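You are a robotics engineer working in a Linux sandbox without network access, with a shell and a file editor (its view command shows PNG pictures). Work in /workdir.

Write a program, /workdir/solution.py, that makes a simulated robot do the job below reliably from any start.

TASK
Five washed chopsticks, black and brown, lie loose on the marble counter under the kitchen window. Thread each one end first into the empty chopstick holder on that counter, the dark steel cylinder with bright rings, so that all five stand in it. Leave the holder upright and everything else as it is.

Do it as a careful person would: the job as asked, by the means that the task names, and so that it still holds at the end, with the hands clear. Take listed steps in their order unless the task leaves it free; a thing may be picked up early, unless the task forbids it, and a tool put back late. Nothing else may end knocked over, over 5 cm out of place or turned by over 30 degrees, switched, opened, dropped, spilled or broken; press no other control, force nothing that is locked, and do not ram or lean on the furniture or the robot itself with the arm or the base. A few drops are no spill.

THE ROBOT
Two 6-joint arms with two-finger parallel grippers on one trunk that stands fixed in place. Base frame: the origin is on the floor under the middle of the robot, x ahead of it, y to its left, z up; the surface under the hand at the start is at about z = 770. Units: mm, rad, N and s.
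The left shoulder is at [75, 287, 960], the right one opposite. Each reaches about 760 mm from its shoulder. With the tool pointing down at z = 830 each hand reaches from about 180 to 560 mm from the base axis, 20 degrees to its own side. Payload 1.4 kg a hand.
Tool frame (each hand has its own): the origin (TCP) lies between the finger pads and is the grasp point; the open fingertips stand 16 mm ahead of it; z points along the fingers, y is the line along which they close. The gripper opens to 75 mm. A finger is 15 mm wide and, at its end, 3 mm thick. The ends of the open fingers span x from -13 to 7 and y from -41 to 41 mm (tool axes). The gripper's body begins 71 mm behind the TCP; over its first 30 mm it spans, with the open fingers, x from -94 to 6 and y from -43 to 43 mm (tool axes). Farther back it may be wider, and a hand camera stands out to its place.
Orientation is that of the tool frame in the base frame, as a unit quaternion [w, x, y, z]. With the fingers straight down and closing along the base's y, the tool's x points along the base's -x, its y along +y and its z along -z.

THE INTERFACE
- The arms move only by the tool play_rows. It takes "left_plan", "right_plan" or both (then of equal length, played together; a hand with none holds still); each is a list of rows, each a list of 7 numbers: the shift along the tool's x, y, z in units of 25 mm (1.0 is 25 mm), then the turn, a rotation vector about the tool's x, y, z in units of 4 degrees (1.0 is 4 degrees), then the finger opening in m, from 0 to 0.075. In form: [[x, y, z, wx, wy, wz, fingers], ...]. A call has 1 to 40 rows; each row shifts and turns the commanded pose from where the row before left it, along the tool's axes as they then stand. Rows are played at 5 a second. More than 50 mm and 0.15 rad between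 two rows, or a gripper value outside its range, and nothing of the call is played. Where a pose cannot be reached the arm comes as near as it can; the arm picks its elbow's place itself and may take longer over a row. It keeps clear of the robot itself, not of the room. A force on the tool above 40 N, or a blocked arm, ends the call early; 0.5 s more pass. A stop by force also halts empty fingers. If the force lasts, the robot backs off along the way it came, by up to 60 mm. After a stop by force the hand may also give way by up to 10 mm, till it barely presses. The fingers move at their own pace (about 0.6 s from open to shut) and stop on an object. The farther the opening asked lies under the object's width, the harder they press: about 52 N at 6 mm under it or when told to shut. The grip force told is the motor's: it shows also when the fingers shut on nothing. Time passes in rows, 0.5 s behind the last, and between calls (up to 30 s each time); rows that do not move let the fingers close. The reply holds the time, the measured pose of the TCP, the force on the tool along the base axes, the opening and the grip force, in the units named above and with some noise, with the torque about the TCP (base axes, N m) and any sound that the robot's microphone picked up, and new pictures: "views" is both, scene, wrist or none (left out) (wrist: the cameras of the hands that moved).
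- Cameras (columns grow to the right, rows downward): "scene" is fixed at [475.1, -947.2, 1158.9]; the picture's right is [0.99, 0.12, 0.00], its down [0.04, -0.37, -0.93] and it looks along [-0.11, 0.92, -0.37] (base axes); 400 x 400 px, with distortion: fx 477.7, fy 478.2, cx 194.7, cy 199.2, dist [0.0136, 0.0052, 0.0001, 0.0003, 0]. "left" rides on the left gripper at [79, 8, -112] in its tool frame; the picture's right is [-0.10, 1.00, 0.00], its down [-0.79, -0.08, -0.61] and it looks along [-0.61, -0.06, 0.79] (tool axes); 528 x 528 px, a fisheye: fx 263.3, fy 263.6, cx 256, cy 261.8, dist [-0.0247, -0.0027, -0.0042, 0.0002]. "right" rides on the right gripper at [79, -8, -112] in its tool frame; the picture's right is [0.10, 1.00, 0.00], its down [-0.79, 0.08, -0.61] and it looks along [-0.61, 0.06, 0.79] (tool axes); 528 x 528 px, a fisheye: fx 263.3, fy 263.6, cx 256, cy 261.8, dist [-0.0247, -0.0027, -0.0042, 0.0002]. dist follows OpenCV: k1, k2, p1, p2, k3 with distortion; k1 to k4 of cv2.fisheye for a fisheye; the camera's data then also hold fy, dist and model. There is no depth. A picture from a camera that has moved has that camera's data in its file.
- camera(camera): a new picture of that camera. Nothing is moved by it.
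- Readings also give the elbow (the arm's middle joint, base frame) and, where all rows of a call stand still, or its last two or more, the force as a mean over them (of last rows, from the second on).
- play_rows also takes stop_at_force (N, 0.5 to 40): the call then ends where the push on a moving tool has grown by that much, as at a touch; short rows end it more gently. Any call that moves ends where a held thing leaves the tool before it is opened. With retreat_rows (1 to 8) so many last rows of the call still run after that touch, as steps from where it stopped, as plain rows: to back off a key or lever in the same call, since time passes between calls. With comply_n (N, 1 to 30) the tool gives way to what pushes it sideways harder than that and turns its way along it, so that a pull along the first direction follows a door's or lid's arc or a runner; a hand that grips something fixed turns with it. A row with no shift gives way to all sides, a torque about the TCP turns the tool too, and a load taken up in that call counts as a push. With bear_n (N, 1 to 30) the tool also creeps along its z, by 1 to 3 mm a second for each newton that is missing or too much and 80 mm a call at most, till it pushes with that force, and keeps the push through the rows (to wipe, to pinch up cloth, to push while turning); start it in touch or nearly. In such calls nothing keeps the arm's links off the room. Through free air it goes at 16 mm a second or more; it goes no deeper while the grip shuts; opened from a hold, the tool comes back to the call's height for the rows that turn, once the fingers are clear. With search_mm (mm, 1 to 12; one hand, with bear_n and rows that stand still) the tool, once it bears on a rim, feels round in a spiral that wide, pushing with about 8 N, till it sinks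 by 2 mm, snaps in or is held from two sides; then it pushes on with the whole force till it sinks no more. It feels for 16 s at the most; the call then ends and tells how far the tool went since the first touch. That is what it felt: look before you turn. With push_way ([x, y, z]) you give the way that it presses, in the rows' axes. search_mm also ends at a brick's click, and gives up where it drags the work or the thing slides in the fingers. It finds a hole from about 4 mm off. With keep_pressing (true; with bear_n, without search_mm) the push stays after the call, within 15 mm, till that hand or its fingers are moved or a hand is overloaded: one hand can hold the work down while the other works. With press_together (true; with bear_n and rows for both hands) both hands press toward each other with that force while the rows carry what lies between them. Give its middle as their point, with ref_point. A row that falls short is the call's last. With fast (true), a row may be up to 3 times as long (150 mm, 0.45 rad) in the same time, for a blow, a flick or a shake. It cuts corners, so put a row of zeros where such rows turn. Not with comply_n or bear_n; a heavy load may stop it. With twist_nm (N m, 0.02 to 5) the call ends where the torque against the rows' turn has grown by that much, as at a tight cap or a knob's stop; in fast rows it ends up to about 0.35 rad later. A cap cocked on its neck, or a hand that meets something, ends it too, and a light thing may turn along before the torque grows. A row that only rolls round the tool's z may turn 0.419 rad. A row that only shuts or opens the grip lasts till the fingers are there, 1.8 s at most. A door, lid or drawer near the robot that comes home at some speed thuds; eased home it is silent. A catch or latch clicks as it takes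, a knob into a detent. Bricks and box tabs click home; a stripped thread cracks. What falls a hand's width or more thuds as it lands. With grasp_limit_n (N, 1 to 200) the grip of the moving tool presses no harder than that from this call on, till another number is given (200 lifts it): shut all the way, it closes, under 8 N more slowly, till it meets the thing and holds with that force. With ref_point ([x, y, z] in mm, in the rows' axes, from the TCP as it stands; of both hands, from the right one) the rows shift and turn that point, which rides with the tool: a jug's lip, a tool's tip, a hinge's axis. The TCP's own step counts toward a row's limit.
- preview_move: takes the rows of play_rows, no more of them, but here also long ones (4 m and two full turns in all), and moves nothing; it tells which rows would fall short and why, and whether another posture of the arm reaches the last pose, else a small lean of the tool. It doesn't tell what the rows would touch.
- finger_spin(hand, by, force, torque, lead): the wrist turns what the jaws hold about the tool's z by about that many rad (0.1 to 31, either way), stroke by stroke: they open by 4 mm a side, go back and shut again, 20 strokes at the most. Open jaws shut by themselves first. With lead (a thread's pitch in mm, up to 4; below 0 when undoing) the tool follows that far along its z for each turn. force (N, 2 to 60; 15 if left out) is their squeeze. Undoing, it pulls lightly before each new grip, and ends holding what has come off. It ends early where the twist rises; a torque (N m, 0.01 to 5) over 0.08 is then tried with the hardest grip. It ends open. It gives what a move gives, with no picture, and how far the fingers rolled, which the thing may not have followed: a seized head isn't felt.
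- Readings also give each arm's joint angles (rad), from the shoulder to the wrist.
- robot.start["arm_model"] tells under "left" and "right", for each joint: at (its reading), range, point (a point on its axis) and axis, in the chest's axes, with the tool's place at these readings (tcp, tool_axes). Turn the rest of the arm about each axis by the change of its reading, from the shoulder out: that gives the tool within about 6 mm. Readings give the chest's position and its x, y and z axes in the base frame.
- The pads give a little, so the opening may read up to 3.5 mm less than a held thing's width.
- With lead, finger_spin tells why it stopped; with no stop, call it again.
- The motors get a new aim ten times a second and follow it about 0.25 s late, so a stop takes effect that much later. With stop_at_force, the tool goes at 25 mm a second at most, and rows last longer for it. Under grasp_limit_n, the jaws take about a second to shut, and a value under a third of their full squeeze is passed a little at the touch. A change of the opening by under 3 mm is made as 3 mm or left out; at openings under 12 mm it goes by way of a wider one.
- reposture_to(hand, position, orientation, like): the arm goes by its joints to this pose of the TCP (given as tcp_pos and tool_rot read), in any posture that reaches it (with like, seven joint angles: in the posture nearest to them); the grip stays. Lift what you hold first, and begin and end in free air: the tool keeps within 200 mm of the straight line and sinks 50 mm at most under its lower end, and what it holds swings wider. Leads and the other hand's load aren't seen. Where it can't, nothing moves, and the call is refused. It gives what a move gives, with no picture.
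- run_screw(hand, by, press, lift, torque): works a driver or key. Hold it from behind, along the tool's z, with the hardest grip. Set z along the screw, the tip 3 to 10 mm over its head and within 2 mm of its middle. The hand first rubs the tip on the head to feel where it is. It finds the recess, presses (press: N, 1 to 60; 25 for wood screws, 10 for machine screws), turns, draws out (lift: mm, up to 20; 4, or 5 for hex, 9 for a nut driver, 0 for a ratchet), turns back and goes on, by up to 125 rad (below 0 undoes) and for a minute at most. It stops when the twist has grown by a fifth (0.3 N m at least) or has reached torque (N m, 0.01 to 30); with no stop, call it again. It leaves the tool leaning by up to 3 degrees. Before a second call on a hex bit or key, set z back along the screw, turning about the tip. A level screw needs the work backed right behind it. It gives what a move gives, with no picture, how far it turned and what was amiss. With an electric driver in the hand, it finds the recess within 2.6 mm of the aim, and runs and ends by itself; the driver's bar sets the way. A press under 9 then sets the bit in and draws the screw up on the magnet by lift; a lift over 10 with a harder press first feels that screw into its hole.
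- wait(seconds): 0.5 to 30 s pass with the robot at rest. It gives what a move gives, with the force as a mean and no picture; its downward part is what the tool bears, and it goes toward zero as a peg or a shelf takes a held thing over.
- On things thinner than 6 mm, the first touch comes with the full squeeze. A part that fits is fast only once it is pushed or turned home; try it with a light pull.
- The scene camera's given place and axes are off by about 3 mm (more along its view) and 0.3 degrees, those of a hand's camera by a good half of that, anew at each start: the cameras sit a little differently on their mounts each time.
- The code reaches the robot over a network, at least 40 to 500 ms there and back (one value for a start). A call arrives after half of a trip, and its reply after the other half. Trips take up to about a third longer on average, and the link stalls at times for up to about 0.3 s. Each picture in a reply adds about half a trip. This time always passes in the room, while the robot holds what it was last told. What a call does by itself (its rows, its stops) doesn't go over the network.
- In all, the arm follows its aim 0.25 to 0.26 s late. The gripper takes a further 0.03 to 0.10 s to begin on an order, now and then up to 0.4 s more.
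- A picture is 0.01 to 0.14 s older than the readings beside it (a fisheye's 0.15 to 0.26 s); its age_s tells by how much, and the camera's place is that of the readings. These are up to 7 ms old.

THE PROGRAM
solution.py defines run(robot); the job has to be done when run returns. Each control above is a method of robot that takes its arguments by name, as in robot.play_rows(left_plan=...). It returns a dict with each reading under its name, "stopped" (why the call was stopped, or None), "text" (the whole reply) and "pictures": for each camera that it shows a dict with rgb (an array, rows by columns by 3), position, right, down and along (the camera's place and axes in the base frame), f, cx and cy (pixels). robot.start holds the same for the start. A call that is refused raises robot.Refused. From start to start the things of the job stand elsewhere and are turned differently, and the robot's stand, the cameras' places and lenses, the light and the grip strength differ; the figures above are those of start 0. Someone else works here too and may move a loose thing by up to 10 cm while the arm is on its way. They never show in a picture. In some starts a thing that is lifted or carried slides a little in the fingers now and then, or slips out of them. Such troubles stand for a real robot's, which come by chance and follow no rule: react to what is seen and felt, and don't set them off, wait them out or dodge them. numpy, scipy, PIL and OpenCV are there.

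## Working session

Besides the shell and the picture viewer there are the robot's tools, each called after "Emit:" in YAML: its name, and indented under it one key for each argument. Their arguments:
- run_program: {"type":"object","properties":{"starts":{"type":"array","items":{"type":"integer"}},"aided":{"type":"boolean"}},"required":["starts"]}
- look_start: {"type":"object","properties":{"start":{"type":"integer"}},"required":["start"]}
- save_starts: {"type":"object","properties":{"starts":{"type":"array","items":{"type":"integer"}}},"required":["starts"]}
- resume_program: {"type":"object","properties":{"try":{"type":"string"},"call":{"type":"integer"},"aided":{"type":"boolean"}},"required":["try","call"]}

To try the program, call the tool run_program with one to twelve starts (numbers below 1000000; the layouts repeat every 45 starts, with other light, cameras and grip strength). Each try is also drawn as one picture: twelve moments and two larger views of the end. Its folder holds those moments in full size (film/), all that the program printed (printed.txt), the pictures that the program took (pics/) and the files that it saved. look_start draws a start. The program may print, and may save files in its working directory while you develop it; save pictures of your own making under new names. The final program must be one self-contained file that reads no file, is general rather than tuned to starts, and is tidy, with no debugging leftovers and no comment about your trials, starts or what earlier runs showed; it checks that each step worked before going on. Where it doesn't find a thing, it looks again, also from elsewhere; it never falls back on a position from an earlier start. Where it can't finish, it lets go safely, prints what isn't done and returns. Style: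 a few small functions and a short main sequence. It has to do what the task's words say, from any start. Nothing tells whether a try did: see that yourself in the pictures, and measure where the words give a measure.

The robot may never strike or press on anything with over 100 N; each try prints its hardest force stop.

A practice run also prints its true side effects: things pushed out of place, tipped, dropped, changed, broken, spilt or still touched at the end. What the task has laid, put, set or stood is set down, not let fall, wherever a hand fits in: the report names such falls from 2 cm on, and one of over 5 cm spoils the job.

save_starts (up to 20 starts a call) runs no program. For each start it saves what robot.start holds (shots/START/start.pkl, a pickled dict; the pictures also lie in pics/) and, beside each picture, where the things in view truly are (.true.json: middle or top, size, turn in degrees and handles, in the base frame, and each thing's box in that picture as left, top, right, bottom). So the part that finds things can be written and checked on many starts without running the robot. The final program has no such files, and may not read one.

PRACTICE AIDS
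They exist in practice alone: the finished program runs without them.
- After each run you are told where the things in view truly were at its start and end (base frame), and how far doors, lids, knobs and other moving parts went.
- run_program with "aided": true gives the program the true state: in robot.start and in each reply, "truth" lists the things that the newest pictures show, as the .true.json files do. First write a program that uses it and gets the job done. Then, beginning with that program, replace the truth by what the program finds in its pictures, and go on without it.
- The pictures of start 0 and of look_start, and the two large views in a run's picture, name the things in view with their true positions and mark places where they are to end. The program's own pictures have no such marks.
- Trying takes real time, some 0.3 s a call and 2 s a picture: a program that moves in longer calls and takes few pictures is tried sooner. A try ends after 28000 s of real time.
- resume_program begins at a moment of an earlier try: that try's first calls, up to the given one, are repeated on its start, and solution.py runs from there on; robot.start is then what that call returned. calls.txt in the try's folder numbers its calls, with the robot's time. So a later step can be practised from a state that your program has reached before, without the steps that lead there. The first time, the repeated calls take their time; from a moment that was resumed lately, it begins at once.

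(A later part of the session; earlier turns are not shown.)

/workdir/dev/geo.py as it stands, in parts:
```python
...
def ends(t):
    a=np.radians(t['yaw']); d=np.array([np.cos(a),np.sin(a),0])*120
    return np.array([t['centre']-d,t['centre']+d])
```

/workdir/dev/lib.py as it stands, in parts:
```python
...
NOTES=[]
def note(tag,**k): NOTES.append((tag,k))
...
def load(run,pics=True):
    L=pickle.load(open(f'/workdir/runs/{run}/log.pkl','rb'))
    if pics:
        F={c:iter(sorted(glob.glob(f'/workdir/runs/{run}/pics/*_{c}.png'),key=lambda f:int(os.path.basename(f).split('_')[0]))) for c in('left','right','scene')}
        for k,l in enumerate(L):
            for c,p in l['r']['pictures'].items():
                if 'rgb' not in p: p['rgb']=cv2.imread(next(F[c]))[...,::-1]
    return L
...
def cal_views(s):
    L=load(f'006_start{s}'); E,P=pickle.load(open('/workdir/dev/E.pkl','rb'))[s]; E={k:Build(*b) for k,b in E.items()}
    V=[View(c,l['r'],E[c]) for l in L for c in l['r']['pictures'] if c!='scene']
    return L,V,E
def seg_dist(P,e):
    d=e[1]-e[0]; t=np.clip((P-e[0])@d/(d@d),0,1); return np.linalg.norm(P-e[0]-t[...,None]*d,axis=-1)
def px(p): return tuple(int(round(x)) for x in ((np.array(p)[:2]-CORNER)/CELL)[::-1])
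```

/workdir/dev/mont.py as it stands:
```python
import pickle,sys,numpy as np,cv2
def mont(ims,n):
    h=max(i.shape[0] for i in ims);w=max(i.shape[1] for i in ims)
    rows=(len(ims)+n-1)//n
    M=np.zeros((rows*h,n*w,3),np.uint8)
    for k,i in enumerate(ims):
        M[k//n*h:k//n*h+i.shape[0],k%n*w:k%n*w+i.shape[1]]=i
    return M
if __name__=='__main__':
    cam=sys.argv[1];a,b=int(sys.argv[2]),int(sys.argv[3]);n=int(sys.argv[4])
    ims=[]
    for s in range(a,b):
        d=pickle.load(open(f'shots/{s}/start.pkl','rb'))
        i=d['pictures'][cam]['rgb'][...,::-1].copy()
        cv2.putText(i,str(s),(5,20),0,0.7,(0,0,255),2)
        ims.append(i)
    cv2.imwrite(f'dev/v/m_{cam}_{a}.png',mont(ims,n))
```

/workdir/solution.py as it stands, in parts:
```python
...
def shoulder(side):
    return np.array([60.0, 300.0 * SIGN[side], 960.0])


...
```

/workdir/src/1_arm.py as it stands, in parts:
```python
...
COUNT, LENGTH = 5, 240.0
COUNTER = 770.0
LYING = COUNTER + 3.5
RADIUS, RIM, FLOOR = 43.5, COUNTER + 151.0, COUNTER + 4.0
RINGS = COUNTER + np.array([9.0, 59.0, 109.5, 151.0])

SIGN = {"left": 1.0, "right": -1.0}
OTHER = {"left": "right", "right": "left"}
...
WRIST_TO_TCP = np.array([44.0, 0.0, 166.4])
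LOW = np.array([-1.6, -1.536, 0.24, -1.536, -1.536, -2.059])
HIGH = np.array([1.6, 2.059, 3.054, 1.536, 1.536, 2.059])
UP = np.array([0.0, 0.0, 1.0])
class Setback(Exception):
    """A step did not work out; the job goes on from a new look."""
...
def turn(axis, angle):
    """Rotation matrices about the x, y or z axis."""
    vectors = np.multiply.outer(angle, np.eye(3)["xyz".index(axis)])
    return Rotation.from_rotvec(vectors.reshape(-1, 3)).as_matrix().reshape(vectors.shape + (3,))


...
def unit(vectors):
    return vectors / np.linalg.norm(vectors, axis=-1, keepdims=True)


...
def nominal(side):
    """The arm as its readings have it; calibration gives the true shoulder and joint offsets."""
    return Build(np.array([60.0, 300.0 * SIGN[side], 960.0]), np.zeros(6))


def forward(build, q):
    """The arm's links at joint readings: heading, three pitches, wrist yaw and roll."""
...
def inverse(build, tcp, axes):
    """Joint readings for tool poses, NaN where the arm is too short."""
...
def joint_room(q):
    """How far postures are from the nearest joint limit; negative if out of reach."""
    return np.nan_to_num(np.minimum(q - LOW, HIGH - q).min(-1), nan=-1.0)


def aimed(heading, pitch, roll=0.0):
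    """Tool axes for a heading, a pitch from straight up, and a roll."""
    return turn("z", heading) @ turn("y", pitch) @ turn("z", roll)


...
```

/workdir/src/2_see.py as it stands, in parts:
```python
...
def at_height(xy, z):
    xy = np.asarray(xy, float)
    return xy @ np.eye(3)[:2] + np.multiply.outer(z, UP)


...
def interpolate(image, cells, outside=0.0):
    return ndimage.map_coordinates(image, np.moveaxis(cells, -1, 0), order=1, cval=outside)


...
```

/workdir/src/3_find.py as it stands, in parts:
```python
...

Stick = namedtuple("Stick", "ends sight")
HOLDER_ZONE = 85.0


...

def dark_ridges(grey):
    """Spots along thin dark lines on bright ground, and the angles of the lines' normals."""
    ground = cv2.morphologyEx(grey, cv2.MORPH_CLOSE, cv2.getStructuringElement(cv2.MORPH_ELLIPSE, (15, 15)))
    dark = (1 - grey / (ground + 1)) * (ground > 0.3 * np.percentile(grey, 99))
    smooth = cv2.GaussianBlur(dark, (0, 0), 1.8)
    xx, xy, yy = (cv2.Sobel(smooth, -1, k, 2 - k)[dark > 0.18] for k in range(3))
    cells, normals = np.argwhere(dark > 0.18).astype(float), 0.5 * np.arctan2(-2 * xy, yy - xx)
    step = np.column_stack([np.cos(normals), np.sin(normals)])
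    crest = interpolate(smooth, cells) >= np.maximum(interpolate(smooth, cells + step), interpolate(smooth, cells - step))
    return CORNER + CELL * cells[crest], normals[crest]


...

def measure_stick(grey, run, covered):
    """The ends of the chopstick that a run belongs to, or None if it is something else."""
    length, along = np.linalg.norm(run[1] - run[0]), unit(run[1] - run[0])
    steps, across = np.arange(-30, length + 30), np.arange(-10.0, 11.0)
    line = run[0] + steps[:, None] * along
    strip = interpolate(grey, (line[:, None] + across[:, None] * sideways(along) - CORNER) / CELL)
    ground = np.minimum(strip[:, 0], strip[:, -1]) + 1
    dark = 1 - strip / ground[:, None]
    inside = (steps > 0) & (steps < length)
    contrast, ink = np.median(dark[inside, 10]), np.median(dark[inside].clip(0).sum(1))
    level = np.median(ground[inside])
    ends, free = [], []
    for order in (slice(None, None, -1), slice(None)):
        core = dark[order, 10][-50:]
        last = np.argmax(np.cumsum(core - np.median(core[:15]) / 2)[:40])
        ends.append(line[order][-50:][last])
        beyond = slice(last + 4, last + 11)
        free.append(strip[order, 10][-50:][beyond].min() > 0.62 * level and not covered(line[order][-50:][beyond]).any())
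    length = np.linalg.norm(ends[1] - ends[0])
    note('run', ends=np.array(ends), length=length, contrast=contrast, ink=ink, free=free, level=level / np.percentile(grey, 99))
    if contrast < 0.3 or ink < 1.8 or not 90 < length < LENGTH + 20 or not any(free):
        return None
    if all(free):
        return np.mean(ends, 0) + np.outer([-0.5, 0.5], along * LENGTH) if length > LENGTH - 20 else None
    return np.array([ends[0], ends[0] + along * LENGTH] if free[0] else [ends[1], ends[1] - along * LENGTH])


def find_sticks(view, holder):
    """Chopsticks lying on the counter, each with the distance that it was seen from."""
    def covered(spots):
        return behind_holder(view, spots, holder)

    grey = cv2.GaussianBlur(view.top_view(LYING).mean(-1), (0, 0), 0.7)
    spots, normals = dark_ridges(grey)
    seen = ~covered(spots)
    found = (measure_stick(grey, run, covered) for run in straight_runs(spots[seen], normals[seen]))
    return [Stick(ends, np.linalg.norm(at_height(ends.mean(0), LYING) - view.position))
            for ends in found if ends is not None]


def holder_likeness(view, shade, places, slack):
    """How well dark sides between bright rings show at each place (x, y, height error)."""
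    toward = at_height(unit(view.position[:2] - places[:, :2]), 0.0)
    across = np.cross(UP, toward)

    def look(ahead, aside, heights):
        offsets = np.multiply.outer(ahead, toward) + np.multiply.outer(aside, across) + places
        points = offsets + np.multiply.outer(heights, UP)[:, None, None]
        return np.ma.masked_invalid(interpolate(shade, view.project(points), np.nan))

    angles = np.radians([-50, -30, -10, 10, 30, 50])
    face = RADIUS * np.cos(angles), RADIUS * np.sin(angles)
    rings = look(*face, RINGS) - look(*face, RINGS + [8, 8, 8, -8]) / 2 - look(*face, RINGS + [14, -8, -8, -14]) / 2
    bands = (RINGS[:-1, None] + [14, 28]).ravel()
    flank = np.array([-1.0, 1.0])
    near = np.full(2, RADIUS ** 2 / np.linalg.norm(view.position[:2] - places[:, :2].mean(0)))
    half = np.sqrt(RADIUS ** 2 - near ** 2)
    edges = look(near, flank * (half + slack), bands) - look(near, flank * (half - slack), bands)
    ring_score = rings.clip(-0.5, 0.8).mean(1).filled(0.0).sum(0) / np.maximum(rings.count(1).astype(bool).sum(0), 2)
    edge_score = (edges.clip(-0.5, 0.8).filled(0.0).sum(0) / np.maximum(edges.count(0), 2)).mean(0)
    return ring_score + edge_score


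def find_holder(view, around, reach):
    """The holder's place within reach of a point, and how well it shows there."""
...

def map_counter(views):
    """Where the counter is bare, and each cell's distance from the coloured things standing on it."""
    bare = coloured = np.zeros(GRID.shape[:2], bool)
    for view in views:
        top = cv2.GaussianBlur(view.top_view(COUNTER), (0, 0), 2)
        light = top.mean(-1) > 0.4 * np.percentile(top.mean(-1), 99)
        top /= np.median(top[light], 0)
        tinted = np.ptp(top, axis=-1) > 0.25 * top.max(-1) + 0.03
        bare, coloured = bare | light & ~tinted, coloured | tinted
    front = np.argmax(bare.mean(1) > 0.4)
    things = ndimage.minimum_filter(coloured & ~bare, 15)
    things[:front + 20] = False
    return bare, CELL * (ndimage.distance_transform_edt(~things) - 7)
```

```bash
cd /workdir; python - <<'E'
s=open('src/3_find.py').read()
s=s.replace("if contrast < 0.3 or ink < 1.8 or not 90 < length < LENGTH + 20 or not any(free):\n        return None",
"if contrast < 0.4 or ink < 2.6 or level < 0.4 * white or not 90 < length < LENGTH + 20 or not any(free):\n        return None")
s=s.replace("def measure_stick(grey, run, covered):","def measure_stick(grey, white, run, covered):")
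s=s.replace("level=level / np.percentile(grey, 99))","level=level / white)")
s=s.replace("    spots, normals = dark_ridges(grey)\n","    white = np.percentile(grey, 99)\n    spots, normals = dark_ridges(grey, white)\n")
s=s.replace("def dark_ridges(grey):","def dark_ridges(grey, white):").replace("(ground > 0.3 * np.percentile(grey, 99))","(ground > 0.3 * white)")
s=s.replace("measure_stick(grey, run, covered) for","measure_stick(grey, white, run, covered) for")
s=s.replace("astype(bool).sum(0), 2)","astype(bool).sum(0), 3)").replace("np.maximum(edges.count(0), 2)","np.maximum(edges.count(0), 4)")
s=s.replace("""    front = np.argmax(bare.mean(1) > 0.4)
    things = ndimage.minimum_filter(coloured & ~bare, 15)
    things[:front + 20] = False
    return bare, CELL * (ndimage.distance_transform_edt(~things) - 7)""","""    things = ndimage.minimum_filter(coloured & ~bare & (GRID[..., 0] > FRONT), 15)
    return bare, CELL * (ndimage.distance_transform_edt(~things) - 7) - 15""")
open('src/3_find.py','w').write(s)
s=open('src/1_arm.py').read()
s=s.replace("COUNTER = 770.0\n","COUNTER, FRONT = 770.0, 335.0\n")
open('src/1_arm.py','w').write(s)
E
cat > /tmp/a.py <<'E'
exec(open('dev/lib.py').read())
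LAY=pickle.load(open('dev/lay.pkl','rb'))
ims=[]
for s in (2,4,5,7,12,17,21,26):
    L,V,E=cal_views(s)
    bare,dist=map_counter(V)
    im=np.zeros(bare.shape+(3,),np.uint8); im[bare]=200; im[dist<0]=(0,0,255)
    for t in LAY[s]['things']:
        if t['name'] in('cooking oil bottle','utensil pot','chopstick holder') and 'centre' in t: cv2.circle(im,px(t['centre']),int(t['size'][0]/2/CELL),(0,255,0),2)
    ims.append(cv2.resize(im,None,fx=.5,fy=.5))
    H=LAY[s]['holder']
    r=[find_holder(v,np.array([640,0.]),220) for v in V]
    print(s,' '.join('%.2f/%d'%(sc,np.linalg.norm(p-H)) for p,sc in r))
    fp=[];n=np.zeros(5,int)
    for v in V:
        for st in find_sticks(v,H):
            d=[seg_dist(st.ends,e).max() for e in LAY[s]['sticks']]
            if min(d)<25: n[np.argmin(d)]+=1
            else: fp.append(st.ends.round().ravel().tolist())
    print('   ',n,fp)
cv2.imwrite('dev/v/a.png',mont(ims,3))
E
python /tmp/a.py
```

```text
2 0.32/279 0.29/246 1.33/3 1.27/2 1.21/5 0.97/5 0.56/2 1.11/4 1.25/5 1.16/15
    [6 7 5 5 6] []
4 0.30/351 0.24/291 0.36/132 1.16/4 1.34/5 1.35/6 1.06/1 1.19/2 1.10/4 1.14/8
    [5 8 7 4 7] []
5 0.23/362 0.31/265 1.32/4 1.30/2 1.33/5 0.90/5 1.13/1 1.02/2 1.15/5 0.26/27
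    [7 6 4 8 7] [[842.0, -533.0, 840.0, -773.0]]
7 0.24/189 0.56/65 0.30/300 1.06/2 1.07/2 1.12/3 0.30/259 0.88/55 1.06/2 1.30/8
    [5 6 6 5 7] []
12 0.20/297 0.17/252 1.47/3 1.42/4 1.35/5 0.39/260 1.04/1 1.37/5 1.29/3 1.01/11
    [7 8 6 7 6] []
17 0.26/124 1.50/6 0.83/5 1.43/2 1.36/5 1.22/3 0.94/5 1.11/6 1.01/1 0.83/12
    [6 8 6 5 6] []
21 0.31/216 0.26/293 1.46/4 1.35/2 1.28/5 0.33/23 1.00/4 1.26/9 1.25/4 0.38/14
    [7 7 6 6 6] []
26 0.37/246 0.19/316 1.37/5 1.32/3 1.34/8 0.43/29 1.11/2 1.52/1 1.49/3 1.31/11
    [7 7 6 6 7] []
```

View /workdir/dev/v/a.png

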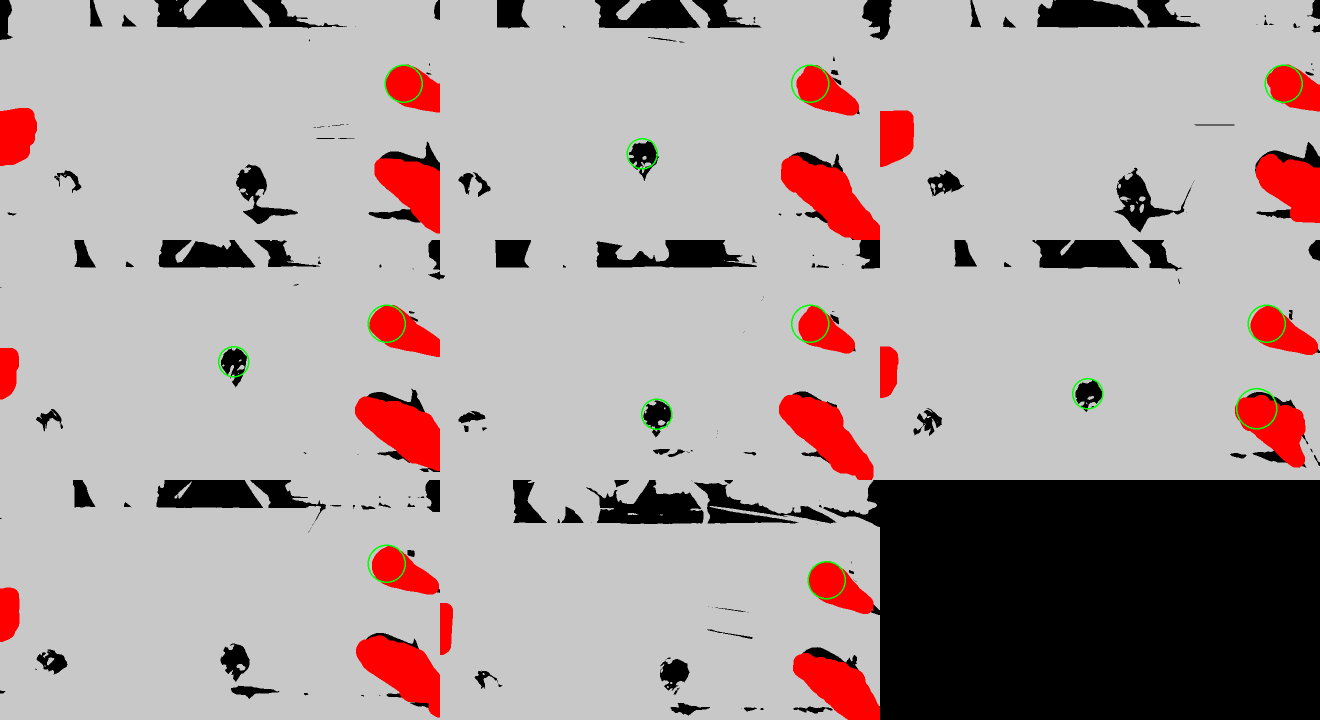

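```bash
cd /workdir; python - <<'E'
s=open('src/3_find.py').read()
s=s.replace('''def map_counter(views):
    """Where the counter is bare, and each cell's distance from the coloured things standing on it."""''','''def map_clutter(views):
    """Each cell's distance from the coloured things that stand on the counter."""''')
s=s.replace("return bare, CELL * (ndimage.distance_transform_edt(~things) - 7) - 15","return CELL * ndimage.distance_transform_edt(~things) - 35")
s=s.replace('Stick = namedtuple("Stick", "ends sight")\nHOLDER_ZONE = 85.0\n','HOLDER_ZONE = 85.0\n')
s=s.replace('''    """Chopsticks lying on the counter, each with the distance that it was seen from."""''','''    """The two ends of each chopstick that lies on the counter."""''')
s=s.replace('''    return [Stick(ends, np.linalg.norm(at_height(ends.mean(0), LYING) - view.position))
            for ends in found if ends is not None]''','''    return [ends for ends in found if ends is not None and np.all((NEAR - 60 < ends) & (ends < FAR + 120))]''')
open('src/3_find.py','w').write(s)
s=open('src/1_arm.py').read()
s=s.replace("LYING = COUNTER + 3.5\n","LYING = COUNTER + 3.5\nNEAR, FAR = np.array([200.0, -560.0]), np.array([800.0, 505.0])\n")
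open('src/1_arm.py','w').write(s)
E
cat > src/4_plan.py <<'E'


# ---------------------------------------------------------------- planning

PINCH = np.array([-3.0, 0.0, 13.0])
WIDE, NARROW, LOOSE, SHUT = 75.0, 28.0, 18.0, 0.0
FINGER_BALLS = np.array([[-3, 2, 8, 9], [-8, 6, -14, 15], [-30, 8, -28, 14], [-10, 12, -45, 20], [-52, 12, -48, 18]])
BODY_BALLS = np.array([[-14, 28, -80, 26], [-74, 28, -80, 26], [-44, 0, -125, 40], [35, 0, -122, 14], [79, 0, -118, 28]])
END_HOLDS = np.array([[np.radians(tilt), LENGTH - 22] for tilt in (5, 15, 25)])
OTHER_HOLDS = np.array(list(product(np.radians([-35, -20, -5, 10]), [LENGTH - 25, LENGTH - 70, LENGTH / 2])))
GRASPS = np.array([[*hold, roll] for hold in (*END_HOLDS, *OTHER_HOLDS) for roll in np.radians(np.arange(-24, 25, 8))])
RELEASE_LEAN, RELAY_COST = np.radians(12), 8.0


def tool_pose(tip, frame, hold):
    """The TCP and tool axes that put a held chopstick's tip there and its length along the frame's x.

    A hold is the chopstick's tilt toward the tool's z and its length from the pinch to the tip.
    """
    axes = frame @ turn("y", hold[..., 0])
    return tip - frame[..., 0] * hold[..., 1:2] - axes @ PINCH, axes


def held_points(links, hold, shares=(1.0,)):
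    """Points of the held chopstick, from the pinch (0) to the tip (1)."""
    local = PINCH + np.outer(shares, hold[1] * np.array([np.cos(hold[0]), 0, np.sin(hold[0])]))
    return links.tcp[..., None, :] + local @ np.swapaxes(links.axes, -1, -2)


def arm_balls(links, opening):
    """Centres and radii of balls that cover the hand and the forearm."""
    hand = np.vstack([FINGER_BALLS + [0, opening / 2, 0, 0], BODY_BALLS])
    hand = np.vstack([hand, hand[hand[:, 1] > 0] * [1, -1, 1, 1]])
    arm = np.stack([links.wrist, links.forearm_end, 0.7 * links.forearm_end + 0.3 * links.elbow], -2)
    centres = links.tcp[..., None, :] + hand[:, :3] @ np.swapaxes(links.axes, -1, -2)
    return np.concatenate([centres, arm], -2), np.append(hand[:, 3], [50, 55, 42])


def from_segment(points, ends):
    along = ends[1] - ends[0]
    share = np.clip((points - ends[0]) @ along / (along @ along), 0, 1)
    return np.linalg.norm(points - ends[0] - share[..., None] * along, axis=-1)


class Counter:
    """What is known of the things on the counter."""

    def __init__(self, clutter):
        self.clutter, self.holder = clutter, None
        self.lying, self.dismissed, self.leans = [], [], []

    def room(self, points):
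        """Distances from the walls, the robot's trunk, the clutter and the holder."""
        x, y, z = np.moveaxis(points, -1, 0)
        clutter = interpolate(self.clutter, (points[..., :2] - CORNER) / CELL, 100.0)
        return np.min([FAR[0] - x + 30, FAR[1] - y + 30, np.maximum(x - NEAR[0] + 40, z - 1000),
                       np.maximum(clutter, z - COUNTER - 350),
                       np.maximum(np.hypot(x - self.holder[0], y - self.holder[1]) - RADIUS, z - RIM)], 0)

    def from_crown(self, points):
        """Distances from the space that chopsticks standing in the holder may take up."""
        z = points[..., 2]
        aside = np.linalg.norm(points[..., :2] - self.holder, axis=-1) - np.interp(z, [RIM, RIM + 65], [RADIUS, 72])
        return np.maximum(aside, z - FLOOR - LENGTH) + (0 if self.leans else np.inf)

    def from_tops(self, points):
        """Distances from where the standing chopsticks' upper ends should be."""
        tops = [at_height(self.holder + 64 * lean, FLOOR + 226) for lean in self.leans]
        return np.min([np.full(points.shape[:-1], 99.0), *(np.linalg.norm(points - top, axis=-1) for top in tops)], 0)

    def from_lying(self, points, but=None):
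        others = [from_segment(points[..., :2], ends) for ends in self.lying if ends is not but]
        return np.min([np.full(points.shape[:-1], 99.0), *others], 0)


def shortfall(value, wanted, least):
    """A cost that grows from 0 at the wanted value to 4 at the least one allowed."""
    return np.where(value < least, np.inf, 4 * (np.maximum(wanted - value, 0) / (wanted - least)) ** 2)


def strain(arm, counter, q, opening, crown=True):
    """The cost of rows of postures for coming near joint limits and obstacles."""
    cost = shortfall(joint_room(q).min(-1), 0.2, 0.03)
    fit = np.isfinite(cost)
    centres, radii = arm_balls(forward(arm.build, q[fit]), opening)
    cost[fit] += shortfall((counter.room(centres) - radii).min((-2, -1)), 35, 6)
    if crown:
        cost[fit] += np.minimum(shortfall((counter.from_crown(centres) - radii).min((-2, -1)), 20, -20), 10)
    return cost


def pinching(arm, counter, ends, grasps, but=None):
    """Postures (hovering, close, pressed down) and costs for grasps of a chopstick whose second end is the tip."""
    along = ends[..., 1, :] - ends[..., 0, :]
    frame = turn("z", np.arctan2(along[..., 1], along[..., 0])) @ turn("x", np.pi + grasps[..., 2])
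    tcp, axes = tool_pose(at_height(ends[..., 1, :], LYING), frame, grasps)
    inward = unit(at_height(arm.build.shoulder[:2] - tcp[..., :2], 0.0))
    q = np.stack([inverse(arm.build, tcp + up * UP + back * inward, axes)
                  for up, back in ((60, 20), (18, 0), (-11, 0))], -2)
    crowding = shortfall(counter.from_lying(tcp + axes @ PINCH, but), 40, 0)
    return q, strain(arm, counter, q, NARROW) + crowding + 1.5 * (grasps[..., 2] / np.radians(16)) ** 2


def threading(arm, counter, hold):
    """The best way into the holder: postures from above its mouth to its floor, the last lean, and the cost.

    The chopstick may enter leaning toward the robot, which saves reach, and is then swung over.
    """
    ahead = np.arctan2(*(counter.holder - arm.build.shoulder[:2])[::-1])
    heading, entry, release = np.radians(list(product((-25, 0, 25), (0, 12, 24, 34), range(-160, 181, 20)))).T
    last = turn("z", ahead + release)[..., 0]
    first = -entry[:, None] * turn("z", ahead)[:, 0]
    q = []
    for height, swing in ((RIM + 100, 0), (RIM + 25, 0), (RIM - 20, 0), (RIM - 50, 0.45), (RIM - 80, 0.8),
                          (FLOOR + 40, 1), (FLOOR - 10, 1)):
        lean = (1 - swing) * first + swing * RELEASE_LEAN * last
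        frame = Rotation.from_rotvec(np.cross(UP, lean)).as_matrix() @ aimed(ahead + heading, np.pi / 2)
        tip = at_height(counter.holder, height) + max(height - RIM, 0) * lean - 18 * swing * last
        q.append(inverse(arm.build, *tool_pose(tip, frame, hold)))
    q = np.stack(q, -2)
    cost = strain(arm, counter, q, LOOSE, crown=False) + 2 * entry + heading ** 2 + 0.5 * release ** 2
    centres, radii = arm_balls(forward(arm.build, np.nan_to_num(q[:, -1])), SHUT)
    cost += shortfall((counter.from_tops(centres) - radii).min(-1), 35, -60) * 4
    cost += sum(np.maximum(last[:, :2] @ lean - 0.9, 0) * 3 for lean in counter.leans)
    best = cost.argmin()
    return q[best], last[best, :2], cost[best] + 2 * (END_HOLDS[-1, 0] - hold[0])


def finishing_costs(arm, counter):
    """For each grasp, the cost of going on from it: into the holder, or else by laying down and gripping anew."""
    costs = [min(threading(arm, counter, hold)[2], RELAY_COST) for hold in END_HOLDS] + [RELAY_COST] * len(OTHER_HOLDS)
    return np.repeat(costs, len(GRASPS) // len(costs))


def choose_pick(arms, counter):
    """The arm, the chopstick, the order of its ends and the grasp to go on with. Those near the holder go first."""
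    offers = []
    for arm in arms.values():
        finishing = finishing_costs(arm, counter)
        for ends, order in product(counter.lying, (1, -1)):
            cost = pinching(arm, counter, ends[::order], GRASPS, ends)[1] + finishing
            urgency = np.interp(from_segment(counter.holder, ends), [100, 200], [3, 0])
            offers.append((cost.min() - urgency, arm, ends, order, GRASPS[cost.argmin()]))
    cost, *choice = min(offers, key=lambda offer: offer[0])
    note('pick', cost=cost, side=choice[0].side, ends=choice[1][::choice[2]], grasp=choice[3])
    if np.isinf(cost):
        raise Setback("no chopstick is within reach")
    return choice


def choose_spot(arm, arms, counter):
    """A free spot to lay the held chopstick on, from where it can be threaded, and the postures to get there."""
    x, y, yaw = np.array(list(product(range(380, 501, 40), range(-300, 301, 40), np.radians(range(0, 360, 20))))).T
    along = turn("z", yaw)[:, None, :2, 0]
    points = np.column_stack([x, y])[:, None] + np.linspace(-0.5, 0.5, 13)[:, None] * LENGTH * along
    spots = points[:, [0, -1]]
    q, cost = pinching(arm, counter, spots, np.append(arm.hold, 0.0))
    cost += shortfall(counter.from_lying(points).min(1), 60, 20) + shortfall(points[..., 0].min(1), FRONT + 20, FRONT - 40)
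    cost += shortfall(counter.room(at_height(points, LYING)).min(1), 90, 30)
    level = GRASPS[:, 2] == 0
    cost += np.min([(pinching(taker, counter, spots[:, None, ::order], GRASPS[level][:len(END_HOLDS)])[1]
                     + [threading(taker, counter, hold)[2] for hold in END_HOLDS]).min(1).clip(0, 30)
                    for taker, order in product(arms.values(), (1, -1))], 0)
    cost += np.linalg.norm(q[:, 0] - arm.q, axis=1) / 2
    best = np.nan_to_num(cost, nan=np.inf).argmin()
    note('spot', cost=cost[best], ends=spots[best])
    return spots[best], q[best]


def free_room(arm, counter, q):
    """The least distance of the arm, and of what it holds, from anything else."""
    links = forward(arm.build, q)
    centres, radii = arm_balls(links, arm.opening)
    if arm.hold is not None:
        centres = np.concatenate([centres, held_points(links, arm.hold, np.linspace(1 / 6, 1, 6))], -2)
        radii = np.append(radii, np.full(6, 4))
    other = forward(arm.other.build, arm.other.q)
    from_other = np.linalg.norm(centres - other.tcp - other.axes @ [-10, 0, -85], axis=-1) - 130
    room = np.min([counter.room(centres), counter.from_crown(centres), centres[..., 2] - COUNTER, from_other], 0)
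    return (room - radii).min(-1)


def route(arm, counter, start, goal, depth=2):
    """Postures that lead to the goal, with turning points added where the straight way is tight."""
    def cost(a, b):
        room = free_room(arm, counter, np.linspace(a, b, 20))
        length = np.linalg.norm(np.subtract(b, a) * [1, 1, 1, 0.7, 0.7, 0.4], axis=-1)
        return length * (1 + (np.maximum(45 - room, 0) ** 2).mean(0) / 25)

    direct = cost(start, goal)
    if depth == 0 or free_room(arm, counter, np.linspace(start, goal, 30)).min() > 35:
        return [goal]
    random = np.random.default_rng(depth)
    vias = start + (goal - start) * random.random((400, 1)) + random.normal(size=(400, 6)) * random.uniform(0.05, 0.45, (400, 1))
    vias = np.clip(vias, LOW + 0.1, HIGH - 0.1)
    costs = cost(start, vias) + cost(vias, goal)
    if costs.min() > 0.95 * direct:
        return [goal]
    via = vias[costs.argmin()]
    return route(arm, counter, start, via, depth - 1) + route(arm, counter, via, goal, depth - 1)
E
sed -i 's/^LOW = np.array(\[-1.6, -1.536, 0.24,/LOW = np.array([-1.6, -1.536, 0.5,/' src/1_arm.py
cat > /tmp/a.py <<'E'
exec(open('dev/lib.py').read())
LAY=pickle.load(open('dev/lay.pkl','rb'))
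class FA:
    def __init__(s,side):
        s.side=side; s.build=nominal(side); s.hold=None; s.opening=WIDE; g=SIGN[side]
        s.home=s.q=inverse(s.build,np.array([420,210*g,1040.]),aimed(*np.radians([-42*g,125,0])))
def clut(th):
    b=[t['centre'][:2] for t in th if t['name']=='cooking oil bottle'] or [[430,500]]
    b=np.array(b[0]); return np.minimum(np.linalg.norm(GRID-b,axis=-1)-70,np.linalg.norm(GRID-b-[255,-30],axis=-1)-85)
def go(arm,c,goal):
    w=[arm.q]+route(arm,c,arm.q,goal); r=min(free_room(arm,c,np.linspace(a,b,50)).min() for a,b in zip(w,w[1:])); e=min(free_room(arm,c,np.array([w[0],w[-1]])))
    arm.q=goal; return '%d:%d/%d'%(len(w)-2,r,e)
def sim(lay,verbose=True):
    A={s:FA(s) for s in SIGN}
    for s in A: A[s].other=A[OTHER[s]]
    c=Counter(clut(lay['things'])); c.holder=lay['holder']; c.lying=list(lay['sticks']); out=[]
    for it in range(10):
        if not c.lying: break
        try: arm,ends,order,g=choose_pick(A,c)
        except Setback: out.append('UNREACH '+str(c.lying)); break
        q,cost=pinching(arm,c,ends[::order],g[None],ends); q=q[0]
        t='%s(%d,%d,%d)%.1f '%(arm.side[0],np.degrees(g[0]),g[1],np.degrees(g[2]),cost[0])+go(arm,c,q[0])
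        arm.hold=g[:2]; arm.opening=0; c.lying=[e for e in c.lying if e is not ends]
        w,lean,cost=threading(arm,c,arm.hold) if g[1]==END_HOLDS[0,1] else (0,0,np.inf)
        if cost<RELAY_COST:
            t+=' '+go(arm,c,w[0]); ahead=np.arctan2(*(c.holder-arm.build.shoulder[:2])[::-1])
            P=held_points(forward(arm.build,w[0]),arm.hold,(0,1))
            t+=' in e%d r%d %.1f'%(np.degrees(np.arccos(min(1,unit(P[0]-P[1])[2]))),(np.degrees(np.arctan2(lean[1],lean[0])-ahead)+180)%360-180,cost); c.leans.append(lean)
        else:
            sp,w=choose_spot(arm,A,c); t+=' RELAY '+go(arm,c,w[0])+' %s %.1f'%(sp.round().astype(int).ravel(),NOTES[-1][1]['cost']); c.lying.append(sp)
        arm.hold=None; arm.opening=WIDE; arm.q=arm.home; out.append(t)
    return out
if __name__=='__main__':
  print(FA('left').q)
  for s in range(30):
    t=time.time(); o=sim(LAY[s]); print(s,' | '.join(o),'%.0fs'%(time.time()-t))
E
cp /tmp/a.py dev/simplan.py; python dev/simplan.py
```

```text
[-0.06 -0.19  1.99  0.5   0.54  0.43]
0 r(25,218,0)0.0 0:59/59 1:39/59 in e12 r0 0.4 | l(5,218,-8)0.4 0:45/48 3:3/3 in e0 r0 0.7 | l(5,218,0)0.0 0:41/41 2:3/3 in e0 r20 0.9 | l(25,218,0)0.0 0:54/54 3:2/2 in e11 r-20 0.6 | r(25,218,0)0.0 0:59/59 3:3/3 in e12 r20 0.6 1s
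1 r(14,218,0)0.1 0:59/59 1:49/59 in e11 r0 0.8 | l(14,218,0)0.0 0:45/45 2:3/3 in e11 r0 0.8 | l(14,218,0)0.0 0:59/59 3:3/3 in e11 r-20 0.9 | r(14,218,0)0.0 0:59/59 2:3/3 in e11 r20 0.9 | l(-35,170,0)0.0 0:55/55 RELAY 1:44/55 [ 520 -124  400   84] 1.2 | r(14,218,0)0.0 0:59/59 2:3/3 in e11 r-20 1.0 1s
2 l(5,218,0)0.0 0:59/59 1:41/59 in e11 r-20 1.2 | l(5,218,-8)1.2 0:53/53 2:3/3 in e11 r20 1.2 | l(5,218,-16)1.5 0:48/48 2:3/3 in e11 r0 1.5 | r(5,218,-8)0.4 0:53/53 2:3/3 in e24 r-119 3.7 | r(14,218,0)0.0 0:59/59 3:3/3 in e23 r140 4.2 1s
3 l(5,218,-8)2.1 2:16/16 2:16/16 in e0 r0 0.7 | l(14,218,0)0.0 0:59/59 2:3/3 in e0 r-20 0.5 | l(14,218,0)0.0 0:42/42 2:3/3 in e0 r20 0.5 | r(14,218,0)0.0 0:59/59 3:3/3 in e11 r20 0.8 | r(25,218,-16)4.8 0:47/47 3:3/3 in e12 r80 1.4 1s
4 r(5,218,0)0.0 0:59/59 1:39/59 in e0 r0 0.7 | r(5,218,0)0.0 0:59/59 2:3/3 in e0 r-20 0.9 | l(5,218,0)0.0 0:55/59 2:3/3 in e12 r0 1.1 | l(5,218,0)0.0 0:41/41 2:3/3 in e12 r-20 1.3 | l(-35,170,0)0.0 0:58/58 RELAY 2:32/32 [ 520 -204  400    4] 1.2 | r(5,218,0)0.0 0:59/59 2:3/3 in e0 r20 0.9 1s
5 l(5,218,0)0.1 1:29/29 2:29/29 in e12 r-60 1.7 | l(5,218,0)0.3 0:59/59 3:3/3 in e12 r60 1.7 | r(5,218,0)0.0 0:59/59 2:3/3 in e24 r-140 4.5 | r(5,218,-8)0.4 0:53/53 2:3/3 in e24 r140 4.5 | l(-35,120,-8)0.4 0:53/53 RELAY 0:37/58 [ 439 -178  481   58] 2.9 | l(5,218,0)0.0 0:59/59 2:2/2 in e11 r80 2.4 1s
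6 r(5,218,0)0.0 0:59/59 1:39/59 in e0 r0 0.7 | r(5,218,0)0.0 0:59/59 2:3/3 in e0 r20 0.9 | l(5,218,0)0.0 0:59/59 2:3/3 in e12 r0 1.1 | l(14,218,0)0.0 1:34/34 3:3/3 in e11 r-40 1.3 | l(-35,170,0)0.0 0:58/58 RELAY 2:28/28 [ 552 -177  368  -23] 1.4 | r(25,218,0)0.0 0:46/46 3:3/3 in e12 r60 1.0 1s
7 l(14,218,0)0.0 0:38/38 1:39/54 in e0 r0 0.3 | r(25,218,0)0.0 0:59/59 2:2/2 in e11 r0 0.4 | l(14,218,0)0.0 0:55/58 2:2/2 in e0 r-20 0.5 | r(25,218,0)0.0 0:59/59 2:2/2 in e11 r20 0.6 | l(-35,215,0)0.0 0:58/58 RELAY 0:55/58 [592 297 408 143] 1.0 | l(14,218,0)0.0 0:54/59 3:2/2 in e0 r20 0.6 1s
8 l(14,218,0)0.0 0:59/59 1:50/59 in e0 r0 0.3 | l(14,218,0)0.0 0:37/51 2:3/3 in e0 r-20 0.5 | r(25,218,0)0.0 0:59/59 3:3/3 in e12 r20 0.6 | r(25,218,0)0.0 0:59/59 2:3/3 in e12 r-20 0.7 | l(-35,120,-8)0.4 1:29/29 RELAY 0:41/41 [552 297 368 143] 1.1 | l(14,218,0)0.0 0:59/59 2:3/3 in e0 r20 0.6 1s
9 l(5,218,-8)0.4 0:53/53 3:25/25 in e12 r-40 1.4 | r(5,218,0)0.0 0:59/59 2:3/3 in e12 r20 1.2 | r(5,218,0)0.3 0:59/59 2:3/3 in e12 r-20 1.2 | l(5,218,0)0.0 0:59/59 2:3/3 in e12 r-40 1.7 | l(-35,170,0)0.0 0:54/57 RELAY 0:53/57 [552 297 368 143] 2.1 | l(5,218,0)0.0 0:59/59 3:3/3 in e12 r40 1.7 1s
10 l(5,218,-8)0.9 0:35/35 1:36/44 in e0 r0 0.7 | l(25,218,0)0.0 0:58/59 2:2/2 in e11 r-40 0.7 | r(5,218,0)0.0 0:59/59 2:3/3 in e12 r0 1.1 | l(5,218,0)0.0 0:59/59 2:3/3 in e0 r20 0.9 | r(5,218,0)0.0 0:59/59 2:3/3 in e12 r20 1.3 1s
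11 r(25,218,0)0.1 0:59/59 1:43/59 in e12 r-40 0.7 | l(14,218,0)0.0 0:59/59 2:3/3 in e0 r-20 0.4 | l(14,218,0)0.0 0:59/59 2:3/3 in e0 r0 0.6 | r(25,218,0)0.0 0:59/59 3:2/2 in e12 r40 0.7 | l(-35,215,0)0.0 0:58/58 RELAY 1:37/42 [441 -98 399 138] 1.0 | r(5,218,0)0.0 0:59/59 3:3/3 in e0 r0 0.7 1s
12 r(5,218,0)0.0 0:59/59 0:41/59 in e12 r-40 1.4 | r(5,218,8)0.4 0:53/53 2:2/2 in e12 r40 1.4 | l(5,218,0)0.0 0:59/59 2:2/2 in e12 r-60 1.7 | l(14,218,8)2.5 0:53/53 2:3/3 in e11 r-80 1.9 | l(-35,120,0)0.0 0:58/58 RELAY 0:41/57 [ 592 -177  408  -23] 2.0 | r(14,218,0)0.0 0:59/59 2:2/2 in e11 r80 1.7 1s
13 l(25,218,0)0.0 0:59/59 1:38/38 in e12 r-40 0.7 | l(25,218,0)0.0 0:59/59 2:3/3 in e12 r40 0.7 | r(5,218,0)0.0 0:59/59 2:3/3 in e12 r20 1.2 | r(5,218,0)0.0 0:59/59 3:3/3 in e12 r20 1.5 | l(-35,170,0)0.0 1:46/46 RELAY 0:37/46 [592 257 408 103] 1.1 | l(5,218,0)0.0 0:59/59 2:3/3 in e0 r0 0.7 1s
14 l(25,218,-8)0.4 1:31/31 2:41/52 in e11 r-40 0.7 | r(14,218,0)0.0 0:59/59 2:3/3 in e11 r0 0.8 | l(5,218,0)0.0 0:38/47 3:3/3 in e0 r0 0.7 | l(5,218,0)0.0 0:59/59 2:3/3 in e0 r20 0.9 | r(14,218,0)0.0 0:59/59 3:3/3 in e11 r20 0.9 1s
15 l(5,218,0)0.0 0:59/59 1:43/59 in e12 r-60 1.7 | l(5,218,0)0.0 0:59/59 2:3/3 in e12 r60 1.7 | l(5,218,24)3.4 0:42/42 2:3/3 in e12 r60 2.0 | r(5,218,-8)0.4 0:53/53 2:3/3 in e24 r-140 4.5 | l(5,218,-24)3.4 2:-25/-25 3:-25/-25 in e12 r60 2.3 1s
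16 r(14,218,0)0.0 0:59/59 1:55/59 in e12 r0 0.8 | l(25,218,0)0.0 0:43/43 2:2/2 in e12 r0 0.4 | l(25,218,0)0.0 0:59/59 2:2/2 in e12 r-20 0.6 | r(14,218,0)0.0 0:59/59 2:3/3 in e12 r20 0.9 | l(-35,215,0)0.0 0:58/58 RELAY 1:37/37 [481 -18 439 218] 0.8 | l(25,218,0)0.0 0:59/59 3:2/2 in e12 r20 0.6 1s
17 r(5,218,0)0.0 0:59/59 1:38/59 in e0 r0 0.7 | r(5,218,0)0.0 0:59/59 2:3/3 in e0 r-20 0.9 | l(14,218,0)0.0 0:59/59 3:3/3 in e11 r-40 1.0 | l(5,218,0)0.0 0:59/59 3:3/3 in e12 r0 1.1 | l(-35,120,0)0.0 0:58/58 RELAY 1:41/54 [ 592 -177  408  -23] 1.1 | r(5,218,0)0.0 0:59/59 2:3/3 in e0 r20 0.9 1s
18 l(5,218,8)0.4 0:53/53 1:49/59 in e11 r-60 1.7 | l(5,218,0)0.0 0:59/59 2:2/2 in e11 r60 1.7 | r(5,218,0)0.0 0:59/59 2:3/3 in e12 r80 2.1 | l(14,218,-8)0.4 0:53/53 3:2/2 in e11 r-79 1.9 | r(5,218,-8)0.4 0:53/53 2:3/3 in e12 r80 2.4 1s
19 r(5,218,0)0.0 0:59/59 1:39/59 in e0 r0 0.7 | r(5,218,0)0.0 0:59/59 3:3/3 in e0 r-20 0.9 | l(5,218,0)0.0 0:59/59 2:3/3 in e12 r0 1.1 | l(5,218,0)0.0 0:47/59 2:3/3 in e12 r-20 1.3 | l(-35,120,0)0.0 0:58/58 RELAY 3:-16/-16 [ 552 -257  368 -103] 1.3 | r(5,218,0)0.0 0:59/59 2:3/3 in e0 r20 0.9 1s
20 r(14,218,0)0.0 0:59/59 1:48/59 in e12 r0 0.8 | r(14,218,0)0.0 0:59/59 2:3/3 in e12 r20 0.9 | r(14,218,0)0.0 0:59/59 2:3/3 in e12 r-20 0.9 | l(14,218,0)0.0 0:59/59 2:3/3 in e11 r-20 1.0 | l(-35,170,0)0.0 0:54/54 RELAY 1:50/58 [ 552 -137  368   17] 1.4 | r(25,218,0)0.0 1:25/25 3:2/2 in e12 r60 1.0 1s
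21 l(5,218,0)0.0 0:59/59 1:41/59 in e12 r-40 1.4 | l(5,218,0)0.0 0:59/59 2:3/3 in e12 r40 1.4 | r(5,218,0)0.0 0:59/59 2:3/3 in e12 r80 2.1 | r(5,218,-8)0.4 0:53/53 2:3/3 in e12 r80 2.4 | l(-35,170,0)0.0 0:58/58 RELAY 0:56/58 [521 -18 479 218] 2.3 | l(14,218,0)0.0 0:59/59 3:3/3 in e11 r-80 1.7 1s
22 r(5,218,0)0.0 0:59/59 1:40/59 in e0 r0 0.7 | r(25,218,0)0.0 0:59/59 2:3/3 in e11 r-40 0.7 | l(5,218,0)0.0 0:41/41 3:3/3 in e12 r-40 1.4 | l(5,218,0)0.0 0:59/59 2:3/3 in e12 r40 1.6 | l(5,218,-24)3.4 0:42/42 3:3/3 in e12 r-40 1.7 1s
23 r(14,218,0)0.3 0:59/59 1:43/59 in e11 r0 0.8 | l(14,218,0)0.0 0:43/52 3:3/3 in e12 r-40 1.0 | l(5,218,0)0.0 0:59/59 3:3/3 in e12 r0 1.1 | r(5,218,8)0.4 0:53/53 2:3/3 in e12 r20 1.3 | l(-35,215,0)0.0 0:39/39 RELAY 1:39/39 [481 -98 439 138] 1.3 | r(14,218,0)0.0 0:59/59 3:3/3 in e11 r-20 1.1 1s
24 r(5,218,0)0.0 0:59/59 0:32/59 in e0 r0 0.7 | l(14,218,0)0.0 0:59/59 2:3/3 in e12 r0 0.8 | r(5,218,0)0.0 0:59/59 2:3/3 in e0 r-20 0.9 | l(14,218,0)0.0 0:59/59 3:3/3 in e12 r-20 0.9 | l(-35,170,0)0.0 0:35/35 RELAY 0:35/35 [592 177 408  23] 1.3 | l(25,218,0)0.0 0:53/53 2:3/3 in e12 r-60 1.0 1s
25 r(14,218,0)0.0 0:59/59 1:48/59 in e12 r-40 1.1 | l(5,218,0)0.0 0:48/56 2:3/3 in e0 r-20 0.8 | l(25,218,0)0.0 0:59/59 2:2/2 in e12 r40 0.7 | r(14,218,0)0.0 0:59/59 3:3/3 in e12 r40 1.1 | l(-35,215,0)0.0 0:56/57 RELAY 1:37/37 [481 -18 439 218] 1.0 | l(25,218,0)0.0 0:59/59 3:2/2 in e12 r0 0.7 1s
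26 l(5,218,0)0.2 0:59/59 1:43/59 in e12 r-80 2.1 | l(5,218,-8)0.4 0:53/53 2:3/3 in e12 r80 2.1 | l(5,218,24)3.4 0:42/42 2:3/3 in e12 r-80 2.4 | r(5,218,-8)0.4 0:53/53 3:3/3 in e24 r120 3.7 | r(14,218,-16)1.5 0:48/48 2:3/3 in e23 r140 4.6 1s
27 r(14,218,0)0.0 0:59/59 1:44/59 in e11 r0 0.8 | l(25,218,0)0.0 0:40/48 2:2/2 in e11 r0 0.4 | l(25,218,0)0.0 0:59/59 2:2/2 in e11 r-20 0.6 | r(14,218,0)0.0 0:59/59 3:3/3 in e11 r20 0.9 | l(-35,215,-8)0.4 0:50/53 RELAY 2:24/24 [440  76 560 284] 0.9 | l(25,218,0)0.0 0:53/59 2:2/2 in e11 r20 0.6 1s
28 l(5,218,0)0.0 0:57/57 1:36/39 in e0 r0 0.7 | r(5,218,0)0.4 0:59/59 2:2/2 in e12 r60 1.7 | l(5,218,0)0.0 0:59/59 2:3/3 in e0 r-20 0.9 | r(14,218,0)0.0 0:59/59 2:2/2 in e11 r80 1.9 | l(-35,215,16)1.5 0:47/47 RELAY 0:47/54 [521 298 479  62] 1.2 | l(25,218,0)0.0 0:41/41 2:2/2 in e11 r-60 1.0 1s
29 l(14,218,0)0.0 0:59/59 1:57/59 in e12 r0 0.8 | r(14,218,0)0.0 0:59/59 2:2/2 in e12 r0 0.8 | l(14,218,0)0.0 0:59/59 3:3/3 in e12 r-20 0.9 | r(14,218,0)0.0 0:59/59 3:2/2 in e12 r20 0.9 | l(14,218,0)0.0 0:59/59 2:3/3 in e12 r20 1.0 1s
```

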